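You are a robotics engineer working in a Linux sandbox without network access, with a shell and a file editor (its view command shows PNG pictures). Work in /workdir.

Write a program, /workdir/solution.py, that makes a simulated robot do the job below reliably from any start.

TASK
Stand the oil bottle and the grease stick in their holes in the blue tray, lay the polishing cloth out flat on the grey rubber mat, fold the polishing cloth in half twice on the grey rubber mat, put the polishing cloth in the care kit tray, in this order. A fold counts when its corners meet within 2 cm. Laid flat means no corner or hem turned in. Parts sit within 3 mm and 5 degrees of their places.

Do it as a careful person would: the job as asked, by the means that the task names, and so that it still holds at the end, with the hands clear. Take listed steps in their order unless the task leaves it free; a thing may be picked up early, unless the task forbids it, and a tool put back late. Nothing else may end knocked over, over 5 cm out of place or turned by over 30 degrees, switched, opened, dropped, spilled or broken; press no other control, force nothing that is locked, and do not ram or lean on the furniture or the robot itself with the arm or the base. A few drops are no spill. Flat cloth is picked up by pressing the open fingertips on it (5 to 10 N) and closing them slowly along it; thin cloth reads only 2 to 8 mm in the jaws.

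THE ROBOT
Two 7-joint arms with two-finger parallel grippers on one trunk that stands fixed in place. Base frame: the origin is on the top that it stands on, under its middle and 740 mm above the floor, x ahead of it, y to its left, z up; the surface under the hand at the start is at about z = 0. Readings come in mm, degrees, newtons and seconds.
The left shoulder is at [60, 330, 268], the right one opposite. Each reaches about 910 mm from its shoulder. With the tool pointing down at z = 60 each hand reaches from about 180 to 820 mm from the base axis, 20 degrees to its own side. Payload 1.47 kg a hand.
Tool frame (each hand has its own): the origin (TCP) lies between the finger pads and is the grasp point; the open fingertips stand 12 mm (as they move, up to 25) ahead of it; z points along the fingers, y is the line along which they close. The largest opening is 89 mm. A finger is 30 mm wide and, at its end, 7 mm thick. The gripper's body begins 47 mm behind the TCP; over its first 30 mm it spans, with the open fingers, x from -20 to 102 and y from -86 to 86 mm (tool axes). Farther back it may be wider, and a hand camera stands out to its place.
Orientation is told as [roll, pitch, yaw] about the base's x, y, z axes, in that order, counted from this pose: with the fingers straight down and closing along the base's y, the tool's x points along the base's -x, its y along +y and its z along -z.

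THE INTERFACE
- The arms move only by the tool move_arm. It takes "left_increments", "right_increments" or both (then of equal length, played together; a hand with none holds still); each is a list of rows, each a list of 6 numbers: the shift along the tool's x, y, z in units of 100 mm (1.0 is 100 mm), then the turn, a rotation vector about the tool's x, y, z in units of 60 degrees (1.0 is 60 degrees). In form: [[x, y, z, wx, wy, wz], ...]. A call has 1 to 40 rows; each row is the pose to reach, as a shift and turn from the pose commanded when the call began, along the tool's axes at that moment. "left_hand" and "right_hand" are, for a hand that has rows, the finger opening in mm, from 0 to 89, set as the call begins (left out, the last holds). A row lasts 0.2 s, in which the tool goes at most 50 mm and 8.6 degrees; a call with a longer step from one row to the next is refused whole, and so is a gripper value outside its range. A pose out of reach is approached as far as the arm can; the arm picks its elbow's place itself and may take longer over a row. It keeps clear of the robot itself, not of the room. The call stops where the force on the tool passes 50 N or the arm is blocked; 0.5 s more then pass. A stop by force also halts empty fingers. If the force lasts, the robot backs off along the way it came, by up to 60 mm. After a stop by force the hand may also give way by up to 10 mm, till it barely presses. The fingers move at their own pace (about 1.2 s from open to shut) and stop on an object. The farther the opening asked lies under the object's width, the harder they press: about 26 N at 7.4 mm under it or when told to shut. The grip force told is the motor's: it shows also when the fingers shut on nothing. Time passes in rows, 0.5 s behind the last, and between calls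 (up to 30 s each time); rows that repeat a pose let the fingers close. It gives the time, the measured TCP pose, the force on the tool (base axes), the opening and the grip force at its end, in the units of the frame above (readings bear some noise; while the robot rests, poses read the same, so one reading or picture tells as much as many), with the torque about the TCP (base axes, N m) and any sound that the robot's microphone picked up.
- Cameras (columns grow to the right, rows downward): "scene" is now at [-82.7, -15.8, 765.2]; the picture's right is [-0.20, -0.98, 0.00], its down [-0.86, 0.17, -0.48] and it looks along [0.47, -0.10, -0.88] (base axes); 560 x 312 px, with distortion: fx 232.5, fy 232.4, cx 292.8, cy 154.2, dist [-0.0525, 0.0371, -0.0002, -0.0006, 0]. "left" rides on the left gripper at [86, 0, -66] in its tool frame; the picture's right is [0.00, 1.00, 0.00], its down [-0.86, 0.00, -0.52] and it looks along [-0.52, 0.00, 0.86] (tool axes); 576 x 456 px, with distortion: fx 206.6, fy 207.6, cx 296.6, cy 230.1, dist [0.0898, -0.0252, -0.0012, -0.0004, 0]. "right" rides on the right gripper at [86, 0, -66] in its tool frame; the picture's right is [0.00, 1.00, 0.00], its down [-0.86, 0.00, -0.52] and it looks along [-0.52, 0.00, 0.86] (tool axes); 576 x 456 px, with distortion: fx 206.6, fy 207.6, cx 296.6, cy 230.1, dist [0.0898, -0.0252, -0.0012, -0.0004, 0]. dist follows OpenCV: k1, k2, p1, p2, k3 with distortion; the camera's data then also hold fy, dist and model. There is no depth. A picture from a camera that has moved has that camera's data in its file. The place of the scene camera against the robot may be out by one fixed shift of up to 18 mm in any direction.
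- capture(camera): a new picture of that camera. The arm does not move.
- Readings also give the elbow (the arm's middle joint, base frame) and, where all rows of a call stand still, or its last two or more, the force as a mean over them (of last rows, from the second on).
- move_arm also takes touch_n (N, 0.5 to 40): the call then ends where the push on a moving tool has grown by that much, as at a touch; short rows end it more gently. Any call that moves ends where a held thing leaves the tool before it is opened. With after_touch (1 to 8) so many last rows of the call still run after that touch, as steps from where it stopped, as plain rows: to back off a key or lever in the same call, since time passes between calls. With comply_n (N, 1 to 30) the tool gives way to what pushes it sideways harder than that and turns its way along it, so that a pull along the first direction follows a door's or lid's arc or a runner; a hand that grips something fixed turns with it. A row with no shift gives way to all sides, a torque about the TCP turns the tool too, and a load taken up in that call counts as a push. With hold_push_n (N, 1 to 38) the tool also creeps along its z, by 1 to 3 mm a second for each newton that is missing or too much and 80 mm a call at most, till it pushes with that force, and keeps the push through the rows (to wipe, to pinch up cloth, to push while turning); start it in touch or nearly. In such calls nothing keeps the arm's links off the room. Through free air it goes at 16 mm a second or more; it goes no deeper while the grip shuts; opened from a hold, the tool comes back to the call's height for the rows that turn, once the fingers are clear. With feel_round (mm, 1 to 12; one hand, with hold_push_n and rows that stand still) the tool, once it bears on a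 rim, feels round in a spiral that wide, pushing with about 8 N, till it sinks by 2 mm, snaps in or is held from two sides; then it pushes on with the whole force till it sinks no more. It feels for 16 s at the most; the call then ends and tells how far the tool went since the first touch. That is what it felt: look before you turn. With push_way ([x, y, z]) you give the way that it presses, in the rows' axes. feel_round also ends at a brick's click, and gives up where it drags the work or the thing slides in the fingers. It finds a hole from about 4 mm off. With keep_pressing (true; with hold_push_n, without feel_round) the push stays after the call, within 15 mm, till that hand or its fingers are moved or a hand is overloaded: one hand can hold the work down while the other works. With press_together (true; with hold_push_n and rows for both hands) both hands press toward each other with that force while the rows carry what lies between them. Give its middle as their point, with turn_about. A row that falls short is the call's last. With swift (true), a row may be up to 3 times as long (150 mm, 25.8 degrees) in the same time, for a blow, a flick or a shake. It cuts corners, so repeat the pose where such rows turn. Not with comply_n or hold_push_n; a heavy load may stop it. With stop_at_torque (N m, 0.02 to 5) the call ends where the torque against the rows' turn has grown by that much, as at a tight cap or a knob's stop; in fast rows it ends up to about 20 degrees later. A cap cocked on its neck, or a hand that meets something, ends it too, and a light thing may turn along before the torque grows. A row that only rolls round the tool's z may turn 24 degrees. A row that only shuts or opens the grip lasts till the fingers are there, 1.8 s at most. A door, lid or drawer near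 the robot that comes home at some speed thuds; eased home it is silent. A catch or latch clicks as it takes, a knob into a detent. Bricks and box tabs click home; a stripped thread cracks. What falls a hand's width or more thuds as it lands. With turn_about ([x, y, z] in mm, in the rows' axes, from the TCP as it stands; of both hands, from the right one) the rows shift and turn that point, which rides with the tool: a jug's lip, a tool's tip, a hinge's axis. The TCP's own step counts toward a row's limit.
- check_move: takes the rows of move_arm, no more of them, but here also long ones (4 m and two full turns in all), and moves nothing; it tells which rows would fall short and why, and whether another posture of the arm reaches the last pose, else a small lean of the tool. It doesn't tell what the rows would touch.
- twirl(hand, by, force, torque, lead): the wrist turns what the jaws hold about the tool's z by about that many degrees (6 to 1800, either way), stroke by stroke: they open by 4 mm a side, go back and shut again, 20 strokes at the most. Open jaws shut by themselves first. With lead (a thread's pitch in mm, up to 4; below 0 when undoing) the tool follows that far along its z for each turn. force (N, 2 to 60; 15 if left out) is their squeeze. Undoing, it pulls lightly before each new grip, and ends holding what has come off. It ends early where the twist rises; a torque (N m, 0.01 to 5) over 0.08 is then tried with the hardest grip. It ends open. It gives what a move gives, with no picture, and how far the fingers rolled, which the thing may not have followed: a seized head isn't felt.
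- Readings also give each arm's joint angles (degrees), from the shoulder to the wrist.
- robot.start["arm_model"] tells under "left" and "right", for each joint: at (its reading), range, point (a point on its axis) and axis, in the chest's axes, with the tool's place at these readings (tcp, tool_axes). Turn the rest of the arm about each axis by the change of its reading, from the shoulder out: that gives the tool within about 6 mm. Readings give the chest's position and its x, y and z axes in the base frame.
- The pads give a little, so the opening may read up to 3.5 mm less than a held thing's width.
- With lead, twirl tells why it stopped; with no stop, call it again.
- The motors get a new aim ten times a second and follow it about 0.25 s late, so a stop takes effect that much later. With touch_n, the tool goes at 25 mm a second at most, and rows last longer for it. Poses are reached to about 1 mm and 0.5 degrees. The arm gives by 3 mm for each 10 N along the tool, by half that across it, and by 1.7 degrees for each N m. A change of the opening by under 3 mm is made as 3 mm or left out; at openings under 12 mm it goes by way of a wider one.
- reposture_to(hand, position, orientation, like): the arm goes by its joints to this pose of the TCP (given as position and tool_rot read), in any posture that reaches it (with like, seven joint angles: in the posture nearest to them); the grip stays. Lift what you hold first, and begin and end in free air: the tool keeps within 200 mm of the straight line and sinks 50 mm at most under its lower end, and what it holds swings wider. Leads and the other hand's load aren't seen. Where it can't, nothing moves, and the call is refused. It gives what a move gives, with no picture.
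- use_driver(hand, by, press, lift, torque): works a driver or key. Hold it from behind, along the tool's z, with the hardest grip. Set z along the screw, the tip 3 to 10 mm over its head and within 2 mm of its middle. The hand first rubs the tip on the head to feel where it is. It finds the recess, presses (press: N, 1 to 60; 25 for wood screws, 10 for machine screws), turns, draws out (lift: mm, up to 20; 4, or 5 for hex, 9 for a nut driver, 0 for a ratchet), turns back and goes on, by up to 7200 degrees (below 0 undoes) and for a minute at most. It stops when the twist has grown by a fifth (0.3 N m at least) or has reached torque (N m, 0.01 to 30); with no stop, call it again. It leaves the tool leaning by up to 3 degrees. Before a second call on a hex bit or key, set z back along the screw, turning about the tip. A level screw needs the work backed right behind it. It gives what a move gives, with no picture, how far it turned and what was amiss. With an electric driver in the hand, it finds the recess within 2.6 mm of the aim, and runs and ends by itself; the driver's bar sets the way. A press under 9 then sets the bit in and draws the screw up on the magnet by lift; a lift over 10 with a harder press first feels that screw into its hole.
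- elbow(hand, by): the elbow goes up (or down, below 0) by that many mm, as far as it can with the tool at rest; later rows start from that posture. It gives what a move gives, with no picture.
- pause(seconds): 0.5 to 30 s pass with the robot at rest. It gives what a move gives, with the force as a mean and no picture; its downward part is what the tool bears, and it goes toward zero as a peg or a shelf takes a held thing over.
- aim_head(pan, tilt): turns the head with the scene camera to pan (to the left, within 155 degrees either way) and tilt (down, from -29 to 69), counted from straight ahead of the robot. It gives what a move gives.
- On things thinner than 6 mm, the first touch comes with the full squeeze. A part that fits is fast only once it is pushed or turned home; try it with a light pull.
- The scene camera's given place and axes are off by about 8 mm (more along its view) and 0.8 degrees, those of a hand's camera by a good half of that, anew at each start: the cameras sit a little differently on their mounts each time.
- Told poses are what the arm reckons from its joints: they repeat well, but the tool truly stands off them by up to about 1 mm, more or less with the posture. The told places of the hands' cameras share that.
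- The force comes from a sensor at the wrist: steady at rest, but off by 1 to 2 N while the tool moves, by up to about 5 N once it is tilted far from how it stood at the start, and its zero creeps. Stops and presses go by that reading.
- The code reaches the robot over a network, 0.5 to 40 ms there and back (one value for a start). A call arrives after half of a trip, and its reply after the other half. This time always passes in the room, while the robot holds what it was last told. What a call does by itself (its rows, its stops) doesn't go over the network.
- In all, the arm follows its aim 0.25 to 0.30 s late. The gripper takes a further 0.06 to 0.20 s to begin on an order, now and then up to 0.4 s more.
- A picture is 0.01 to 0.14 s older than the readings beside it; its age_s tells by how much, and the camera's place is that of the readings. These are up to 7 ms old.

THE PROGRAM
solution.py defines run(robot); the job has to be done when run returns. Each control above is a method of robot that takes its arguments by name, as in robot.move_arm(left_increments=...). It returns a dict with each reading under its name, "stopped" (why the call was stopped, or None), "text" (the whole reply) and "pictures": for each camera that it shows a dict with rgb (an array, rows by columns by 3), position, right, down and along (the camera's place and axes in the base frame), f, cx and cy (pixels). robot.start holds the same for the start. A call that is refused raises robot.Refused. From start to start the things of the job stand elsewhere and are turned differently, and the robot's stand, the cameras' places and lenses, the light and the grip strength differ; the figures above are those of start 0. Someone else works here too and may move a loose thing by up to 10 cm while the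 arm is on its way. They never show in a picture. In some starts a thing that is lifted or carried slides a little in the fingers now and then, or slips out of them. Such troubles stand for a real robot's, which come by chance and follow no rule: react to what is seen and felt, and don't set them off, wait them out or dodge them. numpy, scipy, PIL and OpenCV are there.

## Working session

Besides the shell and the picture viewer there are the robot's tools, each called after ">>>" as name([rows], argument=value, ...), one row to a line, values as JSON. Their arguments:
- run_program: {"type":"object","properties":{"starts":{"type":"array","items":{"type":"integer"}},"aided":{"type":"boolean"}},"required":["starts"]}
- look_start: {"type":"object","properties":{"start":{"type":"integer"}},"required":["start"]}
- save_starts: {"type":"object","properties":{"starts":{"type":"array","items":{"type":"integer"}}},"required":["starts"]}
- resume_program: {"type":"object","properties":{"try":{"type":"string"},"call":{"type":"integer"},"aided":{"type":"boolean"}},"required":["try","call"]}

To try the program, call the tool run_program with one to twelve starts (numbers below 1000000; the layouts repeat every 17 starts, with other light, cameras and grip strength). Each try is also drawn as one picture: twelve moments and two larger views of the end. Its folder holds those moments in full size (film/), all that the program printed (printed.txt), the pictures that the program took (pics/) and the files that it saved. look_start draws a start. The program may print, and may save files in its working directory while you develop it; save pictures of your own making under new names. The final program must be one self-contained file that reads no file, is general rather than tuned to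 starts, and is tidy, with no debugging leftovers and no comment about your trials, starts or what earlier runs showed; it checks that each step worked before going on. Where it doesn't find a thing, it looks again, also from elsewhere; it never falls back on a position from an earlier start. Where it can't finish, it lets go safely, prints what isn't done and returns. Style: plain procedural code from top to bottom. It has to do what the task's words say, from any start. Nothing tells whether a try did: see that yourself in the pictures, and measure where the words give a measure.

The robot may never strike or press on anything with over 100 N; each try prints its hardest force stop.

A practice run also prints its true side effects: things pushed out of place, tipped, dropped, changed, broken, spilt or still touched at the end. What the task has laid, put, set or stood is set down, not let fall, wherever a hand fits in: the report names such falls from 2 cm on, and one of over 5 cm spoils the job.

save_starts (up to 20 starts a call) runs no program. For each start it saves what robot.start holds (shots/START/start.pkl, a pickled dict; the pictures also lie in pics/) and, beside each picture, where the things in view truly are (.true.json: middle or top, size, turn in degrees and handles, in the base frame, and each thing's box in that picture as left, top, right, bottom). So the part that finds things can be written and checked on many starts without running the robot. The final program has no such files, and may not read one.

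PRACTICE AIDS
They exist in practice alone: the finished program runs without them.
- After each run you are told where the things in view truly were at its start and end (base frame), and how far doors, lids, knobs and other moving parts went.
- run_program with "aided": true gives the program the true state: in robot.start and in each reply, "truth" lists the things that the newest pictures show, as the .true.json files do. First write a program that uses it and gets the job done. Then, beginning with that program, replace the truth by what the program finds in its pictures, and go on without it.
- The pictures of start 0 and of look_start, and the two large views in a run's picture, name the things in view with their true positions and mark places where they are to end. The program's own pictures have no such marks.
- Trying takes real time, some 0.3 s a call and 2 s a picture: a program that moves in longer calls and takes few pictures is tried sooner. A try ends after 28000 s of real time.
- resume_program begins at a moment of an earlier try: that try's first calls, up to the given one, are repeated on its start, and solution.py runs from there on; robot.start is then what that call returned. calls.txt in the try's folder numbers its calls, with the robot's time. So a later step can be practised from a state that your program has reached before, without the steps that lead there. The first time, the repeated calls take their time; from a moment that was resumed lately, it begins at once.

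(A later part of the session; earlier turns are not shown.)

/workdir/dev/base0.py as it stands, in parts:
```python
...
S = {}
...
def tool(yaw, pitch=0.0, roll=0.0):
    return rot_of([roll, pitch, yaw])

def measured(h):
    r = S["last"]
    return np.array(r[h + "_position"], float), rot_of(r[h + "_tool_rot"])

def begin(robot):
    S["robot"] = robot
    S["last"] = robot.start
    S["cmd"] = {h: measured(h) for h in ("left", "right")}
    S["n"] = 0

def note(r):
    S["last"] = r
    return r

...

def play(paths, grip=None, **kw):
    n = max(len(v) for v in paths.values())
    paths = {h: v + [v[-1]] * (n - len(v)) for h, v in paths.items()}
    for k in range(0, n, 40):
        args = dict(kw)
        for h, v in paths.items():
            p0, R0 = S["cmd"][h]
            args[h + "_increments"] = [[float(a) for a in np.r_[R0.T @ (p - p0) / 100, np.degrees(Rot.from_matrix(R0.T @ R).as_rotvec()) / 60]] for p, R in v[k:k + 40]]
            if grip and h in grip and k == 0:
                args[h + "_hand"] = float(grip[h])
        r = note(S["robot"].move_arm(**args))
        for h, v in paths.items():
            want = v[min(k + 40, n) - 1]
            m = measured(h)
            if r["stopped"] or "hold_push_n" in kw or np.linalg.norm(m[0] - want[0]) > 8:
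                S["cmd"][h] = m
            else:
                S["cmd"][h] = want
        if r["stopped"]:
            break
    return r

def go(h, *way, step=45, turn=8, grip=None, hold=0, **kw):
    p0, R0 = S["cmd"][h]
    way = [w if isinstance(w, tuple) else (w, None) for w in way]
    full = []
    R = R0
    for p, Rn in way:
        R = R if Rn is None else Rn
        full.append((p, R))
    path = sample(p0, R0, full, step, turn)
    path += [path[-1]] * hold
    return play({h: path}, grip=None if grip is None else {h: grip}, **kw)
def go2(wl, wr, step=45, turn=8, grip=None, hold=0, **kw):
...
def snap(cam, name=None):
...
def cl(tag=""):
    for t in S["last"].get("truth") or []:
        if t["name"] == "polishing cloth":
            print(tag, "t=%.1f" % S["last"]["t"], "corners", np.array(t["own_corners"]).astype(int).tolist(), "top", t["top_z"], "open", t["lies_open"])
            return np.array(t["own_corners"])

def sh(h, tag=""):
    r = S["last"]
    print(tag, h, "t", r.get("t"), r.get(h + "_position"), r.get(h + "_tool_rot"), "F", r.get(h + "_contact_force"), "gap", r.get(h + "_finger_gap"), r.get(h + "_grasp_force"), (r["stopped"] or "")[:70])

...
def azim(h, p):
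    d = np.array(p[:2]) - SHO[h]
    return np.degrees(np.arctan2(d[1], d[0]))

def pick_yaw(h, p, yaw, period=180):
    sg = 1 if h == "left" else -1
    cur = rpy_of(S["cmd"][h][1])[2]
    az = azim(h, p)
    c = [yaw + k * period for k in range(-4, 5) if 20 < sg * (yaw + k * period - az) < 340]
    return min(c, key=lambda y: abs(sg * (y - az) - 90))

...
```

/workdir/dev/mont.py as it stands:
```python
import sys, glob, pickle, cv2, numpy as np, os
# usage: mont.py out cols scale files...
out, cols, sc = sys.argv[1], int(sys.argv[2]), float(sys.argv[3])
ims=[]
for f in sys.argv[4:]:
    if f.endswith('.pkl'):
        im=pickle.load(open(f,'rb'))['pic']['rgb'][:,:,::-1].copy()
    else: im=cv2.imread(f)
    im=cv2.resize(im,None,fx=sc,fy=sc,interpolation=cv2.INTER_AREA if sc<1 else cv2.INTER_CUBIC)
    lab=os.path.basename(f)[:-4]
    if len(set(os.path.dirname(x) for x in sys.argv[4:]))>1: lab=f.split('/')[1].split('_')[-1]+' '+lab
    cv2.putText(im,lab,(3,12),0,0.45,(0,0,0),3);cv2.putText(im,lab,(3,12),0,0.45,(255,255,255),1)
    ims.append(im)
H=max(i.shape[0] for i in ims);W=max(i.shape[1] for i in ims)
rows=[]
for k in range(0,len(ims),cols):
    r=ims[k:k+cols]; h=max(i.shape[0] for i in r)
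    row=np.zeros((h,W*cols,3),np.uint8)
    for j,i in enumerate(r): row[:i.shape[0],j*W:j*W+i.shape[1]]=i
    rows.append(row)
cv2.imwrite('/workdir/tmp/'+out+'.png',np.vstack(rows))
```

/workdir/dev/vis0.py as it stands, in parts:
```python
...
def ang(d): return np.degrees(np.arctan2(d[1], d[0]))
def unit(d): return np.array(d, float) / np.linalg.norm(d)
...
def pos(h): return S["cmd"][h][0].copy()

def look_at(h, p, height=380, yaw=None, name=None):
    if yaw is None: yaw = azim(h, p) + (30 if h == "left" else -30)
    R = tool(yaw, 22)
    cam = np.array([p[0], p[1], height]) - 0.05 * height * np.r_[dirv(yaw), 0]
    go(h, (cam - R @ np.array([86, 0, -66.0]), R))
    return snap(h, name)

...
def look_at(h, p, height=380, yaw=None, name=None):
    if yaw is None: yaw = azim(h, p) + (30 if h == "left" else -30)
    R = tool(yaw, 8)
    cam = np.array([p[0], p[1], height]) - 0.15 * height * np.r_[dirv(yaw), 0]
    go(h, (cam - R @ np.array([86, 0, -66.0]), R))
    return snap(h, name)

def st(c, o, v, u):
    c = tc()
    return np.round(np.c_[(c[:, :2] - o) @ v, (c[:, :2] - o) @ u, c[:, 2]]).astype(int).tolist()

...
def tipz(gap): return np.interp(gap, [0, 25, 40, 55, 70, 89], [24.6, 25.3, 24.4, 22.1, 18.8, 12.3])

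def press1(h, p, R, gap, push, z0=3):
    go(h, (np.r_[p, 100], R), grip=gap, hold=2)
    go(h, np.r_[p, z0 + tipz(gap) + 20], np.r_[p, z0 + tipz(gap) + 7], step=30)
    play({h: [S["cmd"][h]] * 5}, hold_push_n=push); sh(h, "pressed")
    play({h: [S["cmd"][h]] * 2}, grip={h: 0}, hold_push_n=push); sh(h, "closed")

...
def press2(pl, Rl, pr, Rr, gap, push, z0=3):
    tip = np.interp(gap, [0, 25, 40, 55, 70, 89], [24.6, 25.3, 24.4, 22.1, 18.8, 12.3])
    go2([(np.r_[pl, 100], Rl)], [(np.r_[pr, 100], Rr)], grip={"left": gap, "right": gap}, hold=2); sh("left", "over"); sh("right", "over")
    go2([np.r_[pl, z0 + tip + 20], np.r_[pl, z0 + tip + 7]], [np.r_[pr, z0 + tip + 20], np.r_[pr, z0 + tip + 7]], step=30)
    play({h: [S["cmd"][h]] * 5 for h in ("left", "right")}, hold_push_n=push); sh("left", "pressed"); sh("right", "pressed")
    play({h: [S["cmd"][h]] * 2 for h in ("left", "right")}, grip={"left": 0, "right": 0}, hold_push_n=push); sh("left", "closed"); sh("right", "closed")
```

```bash
cd /workdir; d=$(ls -d runs/* | tail -1); python3 dev/mont.py a 4 0.65 $d/v*.pkl
```

```text
(no output)
```

View /workdir/tmp/a.png

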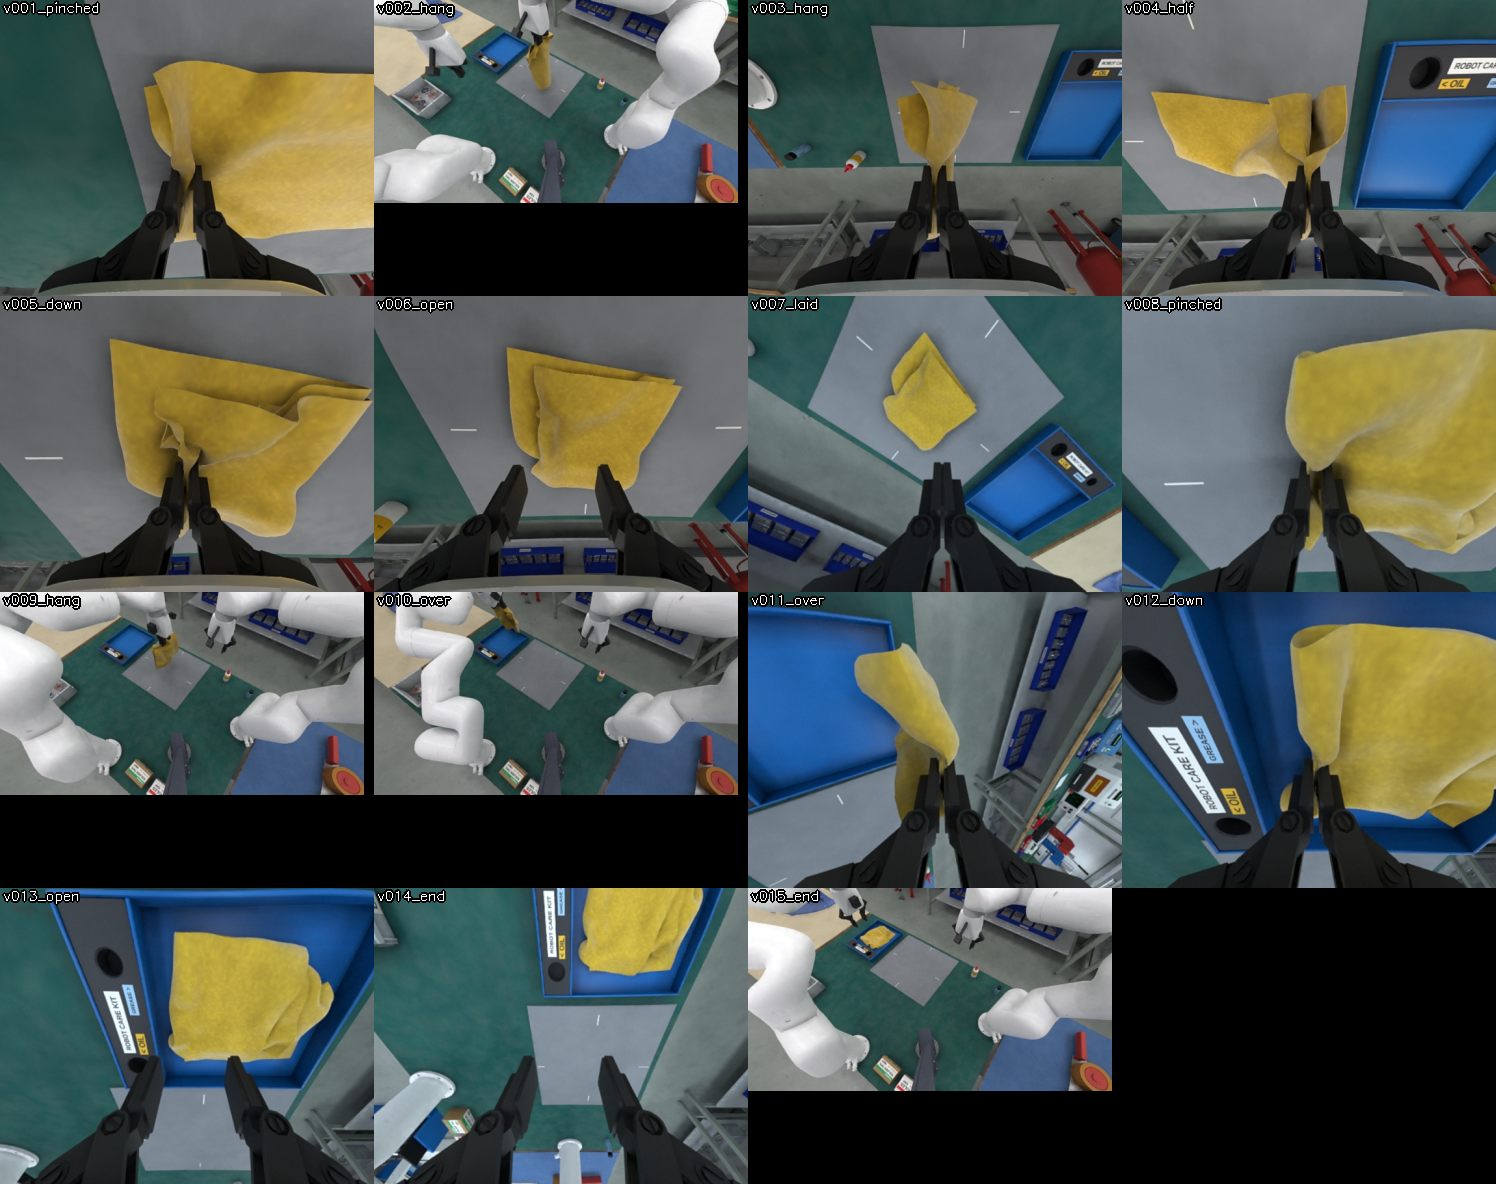

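```bash
cd /workdir/dev
cat >> vis0.py <<'EOF'

def tilted(yaw, d, a):
    return Rot.from_rotvec(np.radians(a) * np.array([d[1], -d[0], 0])).as_matrix() @ tool(yaw)

def plough(h, hem, d, yaw, depth, clear, push, steps=3, z0=3, tilt=0, cb=None):
    """hem: point on hem, d: inward unit; inner finger face `depth` inside"""
    gap = depth + clear
    R = tilted(yaw, d, tilt)
    p = hem + d * (depth - gap / 2)
    go(h, (np.r_[p, 100], R), grip=gap, hold=2)
    go(h, np.r_[p, z0 + tipz(gap) + 20], np.r_[p, z0 + tipz(gap) + 8], step=30)
    play({h: [S["cmd"][h]] * 5}, hold_push_n=push); sh(h, "pressed")
    for g in list(np.linspace(gap, 14, steps)[1:]) + [0]:
        q = hem + d * (depth - max(g, 4) / 2)
        p0 = pos(h)
        r = play({h: [(np.r_[(q + p0[:2]) / 2, p0[2]], R), (np.r_[q, p0[2]], R)]}, grip={h: g}, hold_push_n=push); sh(h, "g%d" % g)
        if cb: cb(g)
    return q
EOF
cat > e15.py <<'EOF'
def run(robot):
    begin(robot)
    T = time.time()
    c = cl("start")
    u = unit(c[3][:2] + c[2][:2] - c[0][:2] - c[1][:2]); v = np.array([u[1], -u[0]])
    K = c[2:, :2].mean(0)
    def log(tag): print(tag, st(None, K, v, u), S['top'], S['open'])
    log("start")
    h = "right"
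    R = tilted(-45, v, 35)
    cam = np.r_[K - v * 140 - u * 25, 75]
    go("left", ([450, 250, 250], tool(120)), ([450, 250, 250], tool(220)), ([450, 250, 250], tool(315)), (cam - R @ [86, 0, -66] + [0, 0, 80], R), (cam - R @ [86, 0, -66], R)); sh("left")
    snap("left", "before")
    hem = K + v * 80
    yaw = pick_yaw(h, hem, ang(u) + 90); print(yaw)
    go(h, (np.r_[hem + v * 60, 200], tool(-130)), (np.r_[hem + v * 60, 200], tool(yaw - 180)))
    def cb(g): log("g"); snap("left", "g%d" % g)
    q = plough(h, hem, -u, yaw - 180, 43, 9, 10, steps=4, cb=cb)
    snap(h, "pinched")
    go(h, np.r_[q - u * 5, 60], step=15); sh(h); log("lift"); snap("left", "lift")
    go(h, np.r_[q - u * 60, 140], step=30); sh(h); log("lift"); snap("left", "lift")
    print("real", time.time()-T)
EOF
cat base0.py vis0.py e15.py > ../solution.py
```

```text
(no output)
```

>>> resume_program(try="runs/014_start0", call=83, aided=true)

```text
start 0: the program ran to its end; ended at 162 s after 20 calls; force stops 0; side effects: ck cloth is still touched; picture: runs/024_start0/film.png
truly, at the start (base frame, mm): rail oil bottle middle [362.0, -334.0, 47.0], turned -113.0 degrees; grease stick middle [228.0, -424.0, 32.0], turned -62.0 degrees; polishing cloth middle [166.0, -133.0, 21.0], its own corners [[68.0, -195.0, 1.0], [131.0, -88.0, 1.0], [266.0, -163.0, 1.0], [211.0, -272.0, 1.0]], 29% lying open; grey rubber mat top [491.0, 4.0, 3.0], turned 45.0 degrees; care kit tray top [767.0, 223.0, 4.0], turned 45.0 degrees
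truly, at the end (base frame, mm): rail oil bottle middle [362.0, -334.0, 47.0], turned -113.0 degrees; polishing cloth middle [443.0, 8.0, 28.0], its own corners [[283.0, -39.0, 5.0], [286.0, -44.0, 6.0], [529.0, 159.0, 4.0], [487.0, 107.0, 91.0]], 41% lying open; grey rubber mat top [491.0, 4.0, 3.0], turned 45.0 degrees; care kit tray top [767.0, 223.0, 4.0], turned 45.0 degrees; care kit tray middle [746.0, 244.0, 15.0], turned 45.0 degrees; ball bearing middle [469.0, 623.0, 11.0], turned 52.0 degrees
start t=133.6 corners [[283, -39, 5], [286, -44, 6], [506, 185, 4], [516, 183, 4]] top 23.0 open 0.5
start [[-3, -319, 5], [3, -320, 6], [-4, -3, 4], [4, 3, 4]] 23.0 0.5
 left t 144.5 [471.1, 188.9, 70.2] [-0.2, -35.2, -45.1] F [1.6, -0.1, 1.1] gap 0.0 21.4 
-45.12676036732768
pressed right t 154.0 [557.5, 117.2, 27.7] [0.0, 0.1, 134.8] F [-3.0, -2.2, 10.6] gap 52.9 3.3 
g39 right t 155.0 [552.1, 111.7, 29.3] [-0.5, -0.2, 134.8] F [-0.8, -0.4, 10.3] gap 39.6 2.1 
g [[-3, -319, 5], [3, -320, 6], [-4, -3, 4], [5, 4, 4]] 23.0 0.5
g26 right t 156.0 [547.5, 107.4, 30.5] [-0.2, -0.1, 134.6] F [1.4, 0.9, 11.0] gap 25.6 2.6 
g [[-3, -319, 5], [3, -320, 6], [4, -2, 4], [16, 3, 5]] 25.0 0.49
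g14 right t 157.5 [541.8, 102.1, 30.5] [-0.1, 0.2, 135.3] F [1.3, 0.8, 9.7] gap 13.7 3.6 
g [[-3, -319, 5], [3, -320, 6], [33, 0, 7], [35, 1, 9]] 29.0 0.46
g0 right t 159.1 [539.2, 99.0, 30.5] [-0.2, 0.0, 134.9] F [2.7, 2.8, 8.4] gap 10.1 22.3 
g [[-3, -319, 5], [3, -320, 6], [40, -2, 4], [42, -1, 5]] 30.0 0.46
 right t 160.3 [531.3, 91.1, 51.3] [0.7, 0.0, 135.0] F [0.3, -0.2, 0.3] gap 10.1 22.2 
lift [[-3, -319, 5], [3, -320, 6], [36, -6, 5], [30, -20, 13]] 48.0 0.47
 right t 161.8 [495.4, 56.3, 140.2] [0.7, 0.0, 135.0] F [0.4, -0.1, -0.1] gap 9.7 22.0 
lift [[-3, -319, 5], [3, -320, 6], [30, -5, 4], [38, -73, 90]] 137.0 0.41
real 77.24880385398865
```

```bash
cd /workdir; d=$(ls -d runs/* | tail -1); python3 dev/mont.py a 3 0.85 $d/v*.pkl
```

```text
(no output)
```

View /workdir/tmp/a.png

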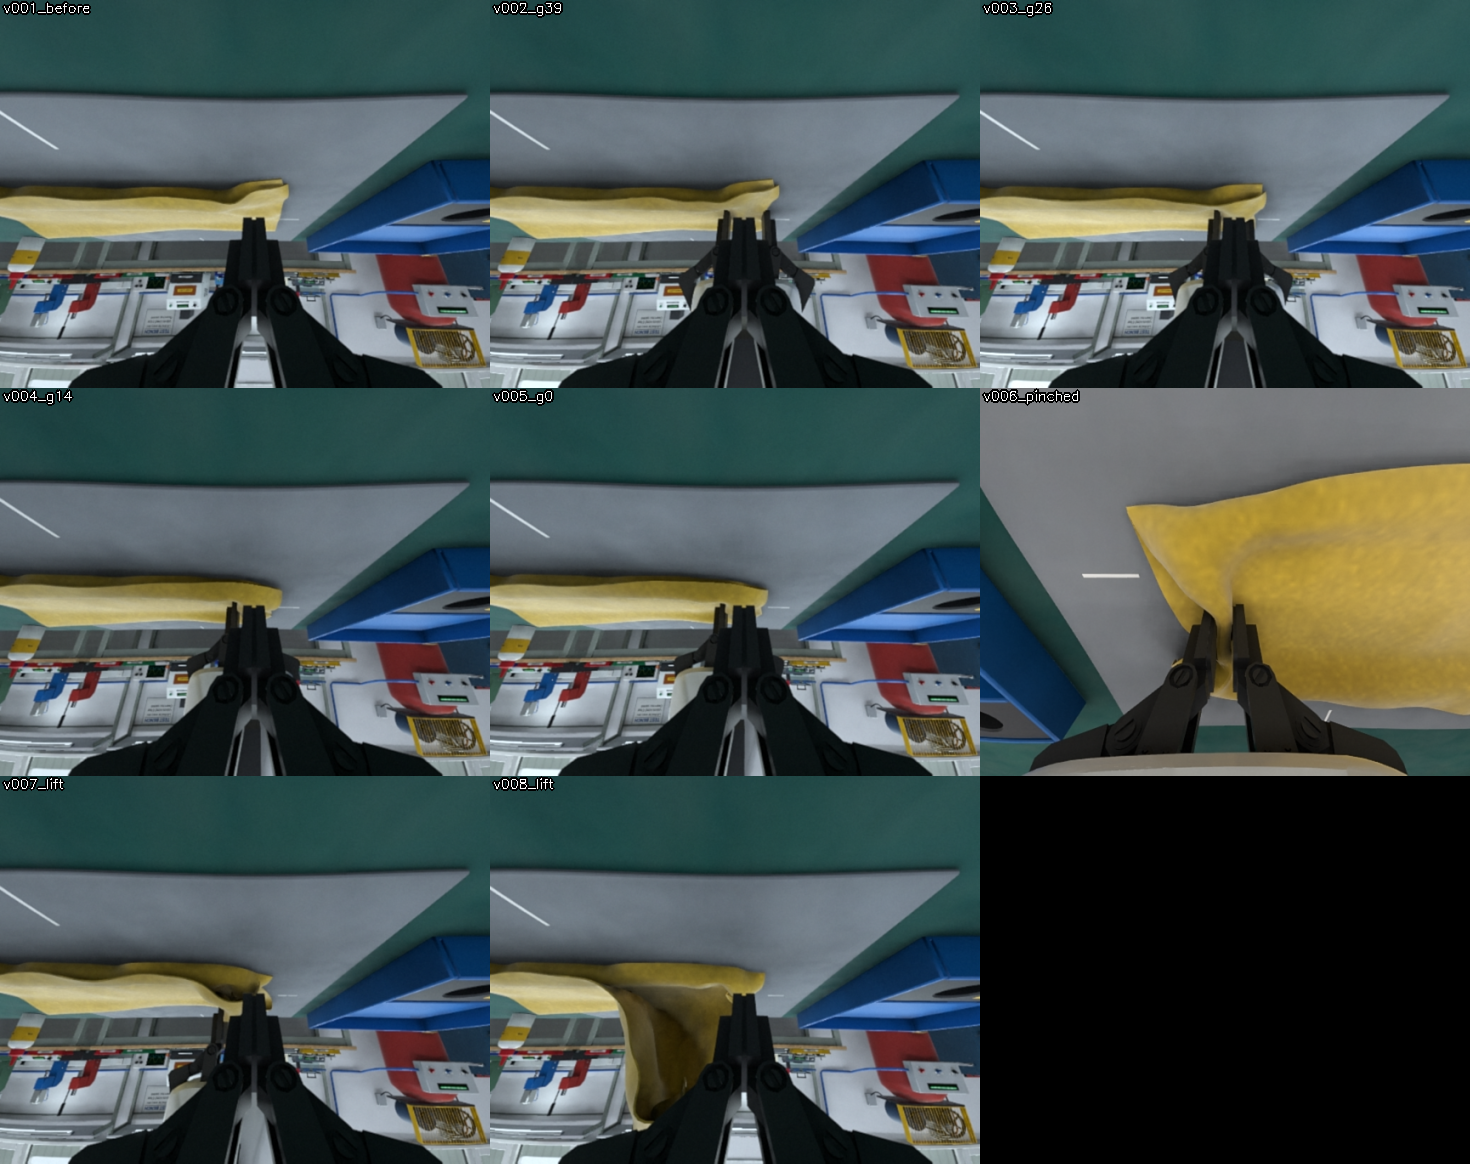

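```bash
cd /workdir/dev
cat >> vis0.py <<'EOF'

def tip_pose(p, R): return np.array(p, float) - 25 * R[:, 2], R

def spread(h, p, d, yaw, gap=50, z0=6, push=6, tilt=0):
    """press shut fingers at p, open them so that the outer one sweeps along d"""
    R = tilted(yaw, d, tilt)
    go(h, np.r_[pos(h)[:2], z0 + 85])
    go(h, (np.r_[p, z0 + 85], R), grip=0, hold=3)
    go(h, np.r_[p, z0 + 50], np.r_[p, z0 + 32], step=25)
    play({h: [S["cmd"][h]] * 4}, hold_push_n=push); sh(h, "pressed")
    z = pos(h)[2]
    play({h: [(np.r_[p + d * gap / 2 * k, z], R) for k in (0.3, 0.7, 1, 1)]}, grip={h: gap}, hold_push_n=push); sh(h, "spread")
    go(h, np.r_[p + d * gap / 2, z0 + 85])
EOF
cat > e16.py <<'EOF'
def run(robot):
    begin(robot)
    T = time.time()
    c = cl("start")
    u = unit(c[3][:2] + c[2][:2] - c[0][:2] - c[1][:2]); v = np.array([u[1], -u[0]])
    K = c[:2, :2].mean(0)
    def log(tag): print(tag, st(None, K, v, u), S['top'], S['open'])
    log("start")
    h = "right"
    go("left", [350, 300, 300])
    p = K + v * 80 + u * INS
    yaw = pick_yaw(h, p, ang(u) + 90)
    press1(h, p, tool(yaw), GAP, PUSH); log("pinched"); snap(h, "pinched")
    def path(*w, **kw):
        go(h, *[tip_pose(np.r_[K + v * 80 + u * s, z + 3], tilted(yaw, -u, a)) for s, z, a in w], **kw)
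    path((50, 60, 10), (140, 100, 30), step=25); log("mid"); sh(h); snap(h, "mid"); snap("scene", "mid")
    path((220, 70, 40), (268, 30, 40), (275, 16, 40), step=25, hold=1); log("down"); sh(h); snap(h, "down")
    go(h, pos(h), grip=25, hold=3); log("open"); snap(h, "open")
    path((320, 55, 40), step=15); log("away"); snap(h, "away")
    path((300, 90, 0)); log("away"); snap(h, "away")
    spread(h, K + v * 80 + u * 270, u, yaw); log("spread"); snap(h, "spread")
    go(h, [400, -250, 250])
    pic = look_at("left", [520, 40], 300, name="laid"); log("laid")
    print("real", time.time()-T)
INS, GAP, PUSH = 4, 64, 10
EOF
cat base0.py vis0.py e16.py > ../solution.py
```

```text
(no output)
```

>>> resume_program(try="runs/014_start0", call=83, aided=true)

```text
start 0: the program ran to its end; ended at 166 s after 27 calls; force stops 0; side effects: none; picture: runs/025_start0/film.png
truly, at the start (base frame, mm): rail oil bottle middle [362.0, -334.0, 47.0], turned -113.0 degrees; grease stick middle [228.0, -424.0, 32.0], turned -62.0 degrees; polishing cloth middle [166.0, -133.0, 21.0], its own corners [[68.0, -195.0, 1.0], [131.0, -88.0, 1.0], [266.0, -163.0, 1.0], [211.0, -272.0, 1.0]], 29% lying open; grey rubber mat top [491.0, 4.0, 3.0], turned 45.0 degrees; care kit tray top [767.0, 223.0, 4.0], turned 45.0 degrees
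truly, at the end (base frame, mm): rail oil bottle middle [362.0, -334.0, 47.0], turned -113.0 degrees; grease stick middle [228.0, -424.0, 32.0], turned -62.0 degrees; polishing cloth middle [471.0, 36.0, 11.0], its own corners [[486.0, 110.0, 17.0], [311.0, -7.0, 17.0], [509.0, 184.0, 4.0], [505.0, 176.0, 6.0]], 36% lying open; grey rubber mat top [491.0, 4.0, 3.0], turned 45.0 degrees; care kit tray top [767.0, 223.0, 4.0], turned 45.0 degrees; care kit tray middle [746.0, 244.0, 15.0], turned 45.0 degrees
start t=133.6 corners [[283, -39, 5], [286, -44, 6], [506, 185, 4], [516, 183, 4]] top 23.0 open 0.5
start [[-3, 1, 5], [3, -1, 6], [-4, 317, 4], [4, 322, 4]] 23.0 0.5
pressed right t 140.9 [346.2, -92.9, 23.2] [0.8, 0.0, -45.1] F [-1.6, -0.9, 10.8] gap 66.2 5.2 
closed right t 144.4 [348.0, -92.0, 30.2] [0.8, 0.0, -45.0] F [2.1, 0.3, 9.2] gap 10.4 23.1 
pinched [[11, -19, 4], [4, -2, 4], [-2, 316, 4], [2, 308, 6]] 39.0 0.45
mid [[12, 168, 75], [5, 1, 17], [-2, 317, 4], [1, 308, 6]] 113.0 0.4
 right t 146.6 [446.9, 7.2, 117.8] [-30.6, 0.1, -45.3] F [0.0, -0.1, -0.4] gap 9.7 20.8 
down [[3, 188, 79], [-7, 43, 16], [-2, 317, 4], [1, 308, 6]] 93.0 0.36
 right t 147.9 [480.6, 40.4, 99.2] [-36.1, 0.1, -45.4] F [0.1, -0.6, -0.1] gap 2.9 4.0 
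open [[36, 248, 16], [-6, 45, 17], [-2, 317, 4], [1, 308, 6]] 36.0 0.36
away [[36, 248, 16], [-6, 45, 17], [-2, 317, 4], [1, 308, 6]] 36.0 0.36
away [[36, 248, 16], [-6, 45, 17], [-2, 317, 4], [1, 308, 6]] 36.0 0.36
pressed right t 157.2 [532.3, 92.7, 29.5] [0.2, 0.1, -45.0] F [-2.2, -2.0, 6.6] gap 0.0 21.0 
spread right t 158.5 [550.0, 109.7, 28.1] [-0.2, -0.1, -45.0] F [-0.2, 0.3, 3.4] gap 49.7 0.1 
spread [[35, 250, 17], [-6, 43, 17], [-1, 318, 4], [1, 310, 6]] 36.0 0.36
laid [[35, 250, 17], [-6, 43, 17], [-1, 318, 4], [1, 310, 6]] 36.0 0.36
real 100.69203042984009
```

```bash
cd /workdir; d=$(ls -d runs/* | tail -1); python3 dev/mont.py a 3 0.8 $d/v*.pkl
```

```text
(no output)
```

View /workdir/tmp/a.png

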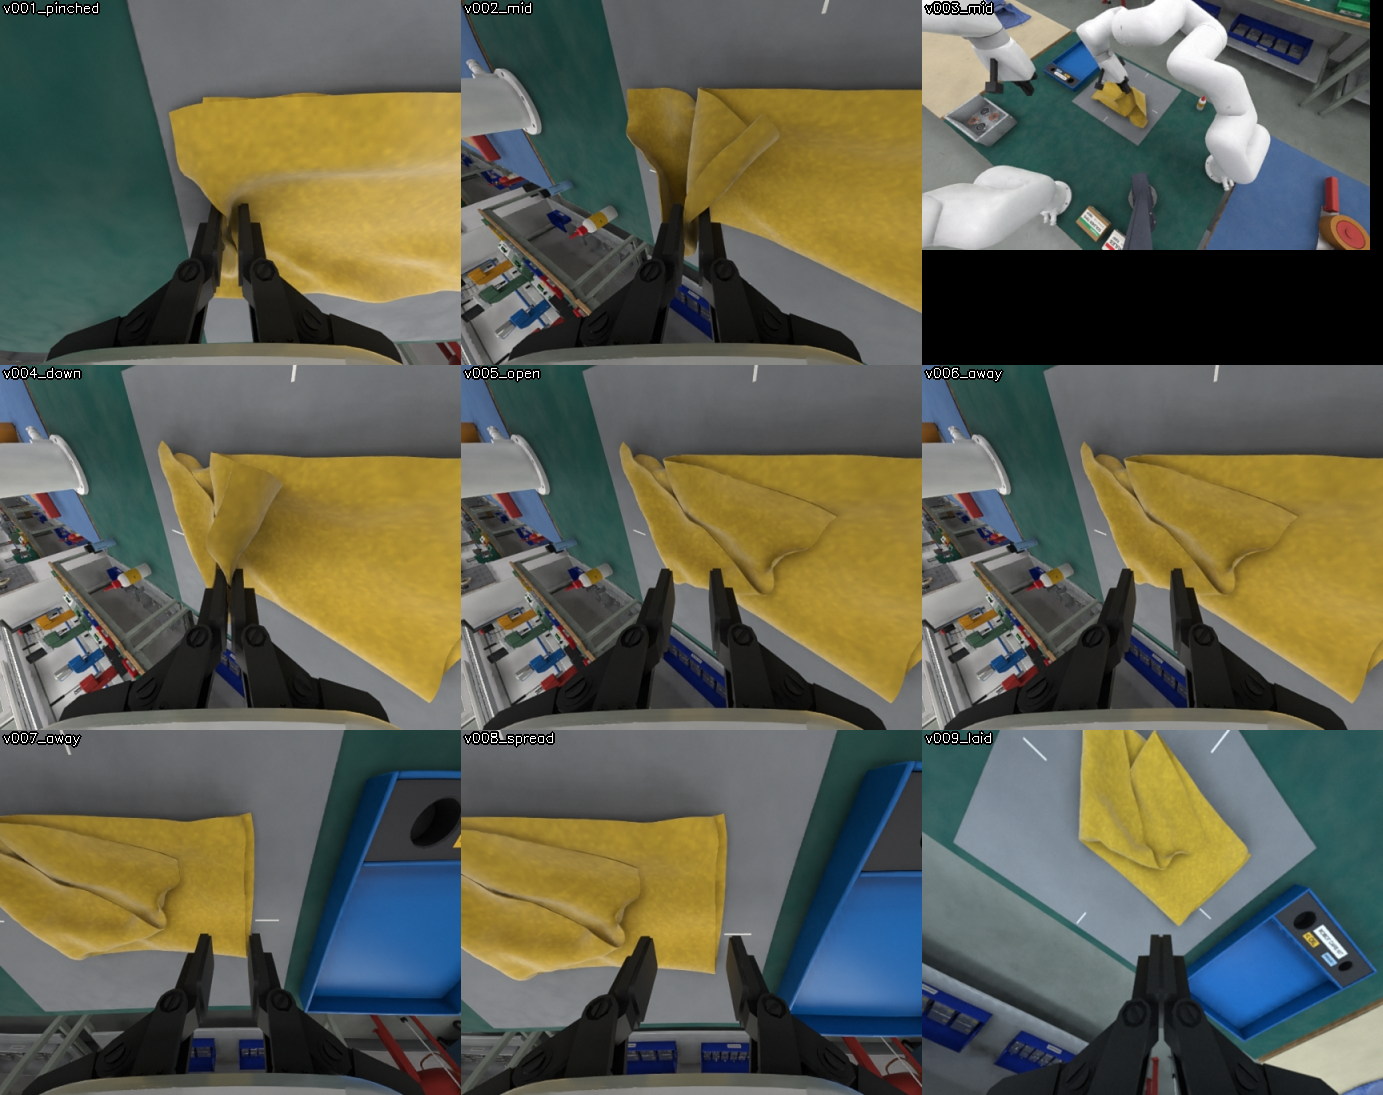

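```bash
cd /workdir/dev
python3 - <<'EOF'
s=open('base0.py').read()
old=s[s.index("def play("):s.index("def go(")]
new='''def play(paths, grip=None, **kw):
    n = max(len(v) for v in paths.values())
    paths = {h: v + [v[-1]] * (n - len(v)) for h, v in paths.items()}
    k = 0
    while k < n:
        args = dict(kw)
        for h, v in paths.items():
            p0, R0 = S["cmd"][h]
            args[h + "_increments"] = [[float(a) for a in np.r_[R0.T @ (p - p0) / 100, np.degrees(Rot.from_matrix(R0.T @ R).as_rotvec()) / 60]] for p, R in v[k:k + 40]]
            if grip and h in grip and k == 0:
                args[h + "_hand"] = float(grip[h])
        r = note(S["robot"].move_arm(**args))
        for h, v in paths.items():
            want = v[min(k + 40, n) - 1]
            m = measured(h)
            if r["stopped"] or "hold_push_n" in kw or np.linalg.norm(m[0] - want[0]) > 8:
                S["cmd"][h] = m
            else:
                S["cmd"][h] = want
        if r["stopped"]:
            if "left the tool" in r["stopped"] and "hold_push_n" not in kw:
                print("   (", r["stopped"], ")", r["left_finger_gap"], r["right_finger_gap"])
                row = int(r["stopped"].split("row ")[1].split()[0])
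                k = min(k + row, n) - 1
                paths = {h: v[:k] + [((S["cmd"][h][0] + v[k][0]) / 2, S["cmd"][h][1] @ Rot.from_rotvec(Rot.from_matrix(S["cmd"][h][1].T @ v[k][1]).as_rotvec() / 2).as_matrix())] + v[k:] for h, v in paths.items()}
                n += 1
                continue
            break
        k += 40
    return r

'''
open('base0.py','w').write(s.replace(old,new))
EOF
cat > e17.py <<'EOF'
def run(robot):
    begin(robot)
    T = time.time()
    c = cl("start")
    u = unit(c[3][:2] + c[2][:2] - c[0][:2] - c[1][:2]); v = np.array([u[1], -u[0]])
    K = c[:2, :2].mean(0)
    def log(tag): print(tag, st(None, K, v, u), S['top'], S['open'])
    log("start")
    Sp = K + v * 160 - u * 10
    al = ALPHA
    dl = u * np.cos(np.radians(al)) + v * np.sin(np.radians(al)); dr = u
    pl, pr = K + u * INS + v * LAT, Sp + u * 18 - v * 15
    yl, yr = ang(dl) - 90 + 360, ang(dr) + 90 - 360
    go("left", (np.r_[pl - v * 100, 200], tool(120)), (np.r_[pl - v * 100 + u * 100, 200], tool(200)), (np.r_[pl - v * 100 + u * 100, 200], tool(yl))); sh("left")
    go("right", (np.r_[pr + v * 60, 200], tool(-120)), (np.r_[pr + v * 60, 200], tool(yr))); sh("right")
    press2(pl, tool(yl), pr, tool(yr), GAP, PUSH); log("pinched")
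    snap("left", "pinched"); snap("right", "pinched")
    def path(*w, **kw):
        go2([tip_pose(np.r_[pl + v * 3 + u * (s - INS), z + 3], tilted(yl, -u, a)) for s, z, a in w],
            [tip_pose(np.r_[pr - v * 2 + u * (s - 8), z + 3], tilted(yr, -u, a)) for s, z, a in w], **kw)
    path((50, 60, 10), (140, 100, 30), step=25); log("mid"); sh("left"); sh("right"); snap("left", "mid"); snap("scene", "mid")
    path((220, 70, 40), (268, 30, 40), (278, 16, 40), step=25, hold=1); log("down"); sh("left"); sh("right"); snap("left", "down")
    go2([pos("left")], [pos("right")], grip={"left": 25, "right": 25}, hold=3); log("open"); snap("left", "open")
    path((325, 55, 40), step=15); log("away"); snap("left", "away"); snap("right", "away")
    path((300, 90, 0)); log("away")
    go("right", pos("right") + np.r_[v * 60, 100])
    spread("left", K + v * 25 + u * 270, dl, yl); log("spread"); snap("left", "spread")
    go("left", pos("left") + np.r_[-v * 150, 150])
    spread("right", K + v * 140 + u * 270, u, yr); log("spread"); snap("right", "spread")
    pic = look_at("right", [520, 40], 300, yaw=yr + 90, name="laid"); log("laid")
    print("real", time.time()-T)
ALPHA, INS, LAT, GAP, PUSH = 35, 17, 14, 46, 10
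EOF
cat base0.py vis0.py e17.py > ../solution.py
```

```text
(no output)
```

>>> resume_program(try="runs/014_start0", call=83, aided=true)

```text
start 0: the program ran to its end; ended at 186 s after 37 calls; force stops 0; side effects: none; picture: runs/026_start0/film.png
truly, at the start (base frame, mm): rail oil bottle middle [362.0, -334.0, 47.0], turned -113.0 degrees; grease stick middle [228.0, -424.0, 32.0], turned -62.0 degrees; polishing cloth middle [166.0, -133.0, 21.0], its own corners [[68.0, -195.0, 1.0], [131.0, -88.0, 1.0], [266.0, -163.0, 1.0], [211.0, -272.0, 1.0]], 29% lying open; grey rubber mat top [491.0, 4.0, 3.0], turned 45.0 degrees; care kit tray top [767.0, 223.0, 4.0], turned 45.0 degrees
truly, at the end (base frame, mm): rail oil bottle middle [362.0, -334.0, 47.0], turned -113.0 degrees; grease stick middle [228.0, -424.0, 32.0], turned -62.0 degrees; polishing cloth middle [484.0, 51.0, 12.0], its own corners [[401.0, 89.0, 50.0], [409.0, 75.0, 34.0], [509.0, 180.0, 4.0], [519.0, 178.0, 4.0]], 29% lying open; grey rubber mat top [491.0, 4.0, 3.0], turned 45.0 degrees; care kit tray top [767.0, 223.0, 4.0], turned 45.0 degrees; care kit tray middle [746.0, 244.0, 15.0], turned 45.0 degrees
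start t=133.6 corners [[283, -39, 5], [286, -44, 6], [506, 185, 4], [516, 183, 4]] top 23.0 open 0.5
start [[-3, 1, 5], [3, -1, 6], [-4, 317, 4], [4, 322, 4]] 23.0 0.5
 left t 141.8 [306.8, 101.5, 199.8] [0.2, 0.0, -80.0] F [0.2, -0.2, -0.3] gap 0.0 20.7 
 right t 145.9 [435.4, -180.4, 200.1] [-0.2, -0.1, 134.7] F [0.5, 0.1, 0.2] gap 0.0 18.9 
over left t 147.7 [306.6, -40.3, 99.8] [-0.1, -0.1, -80.1] F [0.2, -0.3, 0.0] gap 45.7 0.1 
over right t 147.7 [393.0, -138.3, 100.5] [0.0, -0.2, 134.7] F [0.2, 0.3, 0.3] gap 46.4 0.0 
pressed left t 151.1 [309.6, -39.8, 27.1] [0.6, -0.1, -79.8] F [1.2, 3.1, 9.2] gap 46.8 1.9 
pressed right t 151.1 [396.3, -135.3, 27.2] [-0.8, 0.0, 135.0] F [0.6, 2.5, 9.6] gap 46.4 1.4 
closed left t 154.4 [310.8, -42.5, 29.7] [0.4, -0.6, -79.9] F [2.7, -1.5, 10.8] gap 3.2 26.2 
closed right t 154.4 [393.9, -137.2, 30.4] [-0.4, -0.2, 135.1] F [-3.1, -0.5, 10.3] gap 8.6 17.9 
pinched [[13, 20, 11], [23, 13, 5], [1, 313, 4], [7, 315, 6]] 29.0 0.46
mid [[8, 145, 102], [17, 135, 99], [1, 314, 4], [6, 316, 5]] 121.0 0.32
 left t 156.7 [401.4, 55.5, 119.0] [-25.7, -16.1, -76.4] F [0.4, 0.8, -0.1] gap 2.9 25.8 
 right t 156.7 [493.6, -35.3, 120.8] [30.0, 0.2, 134.5] F [-0.5, 0.2, 0.2] gap 3.2 2.6 
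down [[8, 206, 78], [17, 195, 76], [1, 314, 4], [6, 316, 5]] 101.0 0.29
 left t 158.1 [445.8, 99.9, 94.0] [-32.5, -19.9, -74.3] F [0.5, 0.5, 0.5] gap 2.9 26.1 
 right t 158.1 [522.9, -5.9, 103.1] [35.3, 0.3, 134.4] F [-0.5, 0.8, 0.0] gap 3.2 3.0 
open [[-10, 174, 53], [5, 170, 37], [1, 314, 4], [6, 316, 5]] 61.0 0.29
away [[-10, 174, 53], [5, 170, 37], [1, 314, 4], [6, 316, 5]] 61.0 0.29
away [[-10, 174, 53], [5, 170, 37], [1, 314, 4], [6, 316, 5]] 61.0 0.29
pressed left t 170.0 [493.0, 130.4, 30.3] [-0.2, -0.2, -80.2] F [0.1, 0.6, 0.6] gap 0.0 21.2 
spread left t 171.4 [518.1, 135.7, 31.0] [-0.1, 0.1, -79.9] F [0.6, -0.2, -0.5] gap 49.7 0.0 
spread [[-10, 175, 51], [5, 170, 35], [1, 315, 4], [9, 320, 4]] 58.0 0.29
pressed right t 180.2 [575.0, 50.0, 29.8] [-0.1, 0.0, 134.8] F [-1.8, -1.5, 5.1] gap 0.0 19.9 
spread right t 181.6 [592.9, 67.9, 28.5] [-0.1, -0.1, 134.7] F [0.6, 0.2, 3.0] gap 49.7 0.1 
spread [[-10, 175, 50], [5, 170, 34], [1, 315, 4], [10, 321, 4]] 58.0 0.29
laid [[-10, 175, 50], [5, 170, 34], [1, 315, 4], [10, 321, 4]] 58.0 0.29
real 154.5965268611908
```

```bash
cd /workdir; d=$(ls -d runs/* | tail -1); python3 dev/mont.py a 4 0.65 $d/v*.pkl
```

```text
(no output)
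```

View /workdir/tmp/a.png

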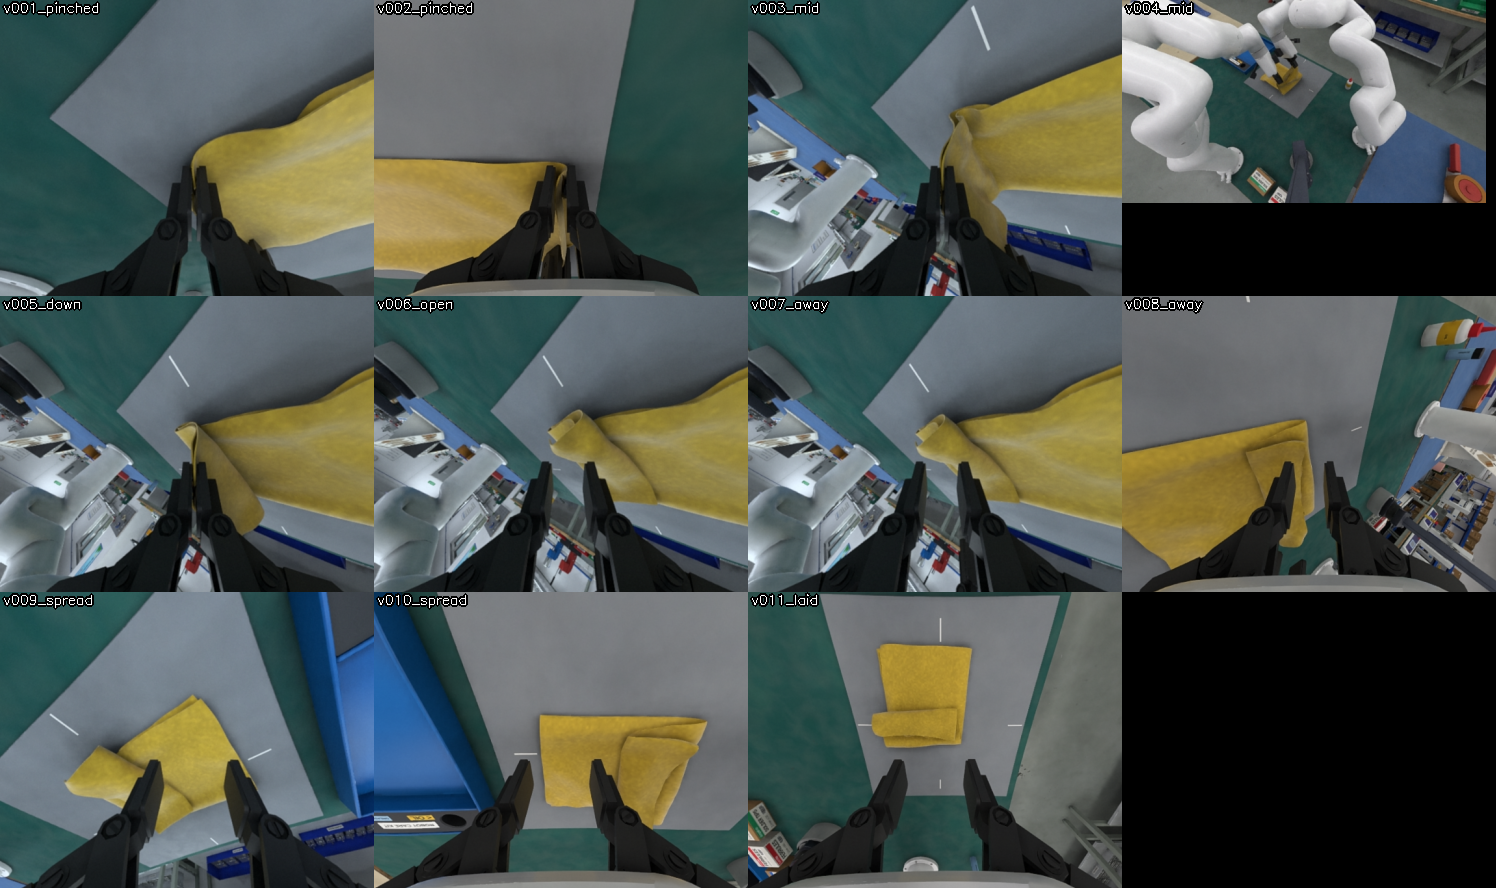

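```bash
cd /workdir/dev; cat > e17.py <<'EOF'
def run(robot):
    begin(robot)
    T = time.time()
    c = cl("start")
    u = unit(c[3][:2] + c[2][:2] - c[0][:2] - c[1][:2]); v = np.array([u[1], -u[0]]); u = -u
    K = c[2:, :2].mean(0)
    def log(tag): print(tag, st(None, K, v, u), S['top'], S['open'])
    log("start")
    Sp = K + v * 160 - u * 5
    al = ALPHA
    dl = u * np.cos(np.radians(al)) + v * np.sin(np.radians(al)); dr = u
    pl, pr = K + u * INS + v * LAT, Sp + u * 18 - v * 15
    yl, yr = ang(dl) + 90, -225
    yl = yl % 360 - 360 * 0
    if yl < 100: yl += 360
    print(yl, yr, azim("left", pl))
    yl = YL
    go("left", (np.r_[pl - v * 100, 200], tool(yl))); sh("left")
    go("right", (np.r_[pr + v * 30 + u * 100, 200], tool(-120)), (np.r_[pr + v * 30 + u * 100, 200], tool(yr))); sh("right")
    press2(pl, tool(yl), pr, tool(yr), GAP, PUSH); log("pinched")
    snap("left", "pinched"); snap("right", "pinched")
    def path(*w, **kw):
        go2([tip_pose(np.r_[pl + v * 3 + u * (s - INS), z + 3], tilted(yl, -u, a)) for s, z, a in w],
            [tip_pose(np.r_[pr - v * 2 + u * (s - 13), z + 3], tilted(yr, -u, a)) for s, z, a in w], **kw)
    path((50, 60, 10), (140, 100, 30), step=25); log("mid"); sh("left"); sh("right"); snap("left", "mid"); snap("scene", "mid")
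    path((220, 70, 40), (268, 30, 40), (278, 16, 40), step=25, hold=1); log("down"); sh("left"); sh("right"); snap("left", "down")
    go2([pos("left")], [pos("right")], grip={"left": 25, "right": 25}, hold=3); log("open"); snap("left", "open")
    path((325, 55, 40), step=15); log("away"); snap("left", "away"); snap("right", "away")
    path((300, 90, 0)); log("away")
    go("right", pos("right") + np.r_[v * 60, 100])
    spread("left", K + v * 25 + u * 270, dl, yl); log("spread"); snap("left", "spread")
    go("left", pos("left") + np.r_[-v * 150, 150])
    spread("right", K + v * 140 + u * 270, u, yr); log("spread"); snap("right", "spread")
    pic = look_at("right", [420, -40], 300, yaw=yr + 90, name="laid"); log("laid")
    print("real", time.time()-T)
ALPHA, INS, LAT, GAP, PUSH = 35, 17, 14, 46, 10
YL = -10 + 360
EOF
python3 - <<'EOF'
import numpy as np
# closing dir for left at far K: u=-45deg dir (225), plus 35 toward v (315) => 260; yaw = 350 (camera at -dir(350) = toward robot/left) or 170
print(np.degrees(np.arctan2(184-330,511-60)), np.degrees(np.arctan2(-40-330,300-60)))
EOF
sed -i 's/^YL = -10 + 360/YL = 170/' e17.py; cat base0.py vis0.py e17.py > ../solution.py
```

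```text
-17.938066594164393 -57.03059609653788
```

```bash
cd /workdir/dev; sed -i 's/^YL = 170/YL = -5/; s/^ALPHA, INS, LAT, GAP, PUSH = 35, 17, 14/ALPHA, INS, LAT, GAP, PUSH = 40, 16, 15/' e17.py; sed -i 's/go("left", (np.r_\[pl - v \* 100, 200\], tool(yl))); sh("left")/go("left", (np.r_[pl + u * 100, 200], tool(yl))); sh("left")/' e17.py; cat base0.py vis0.py e17.py > ../solution.py
```

```text
(no output)
```

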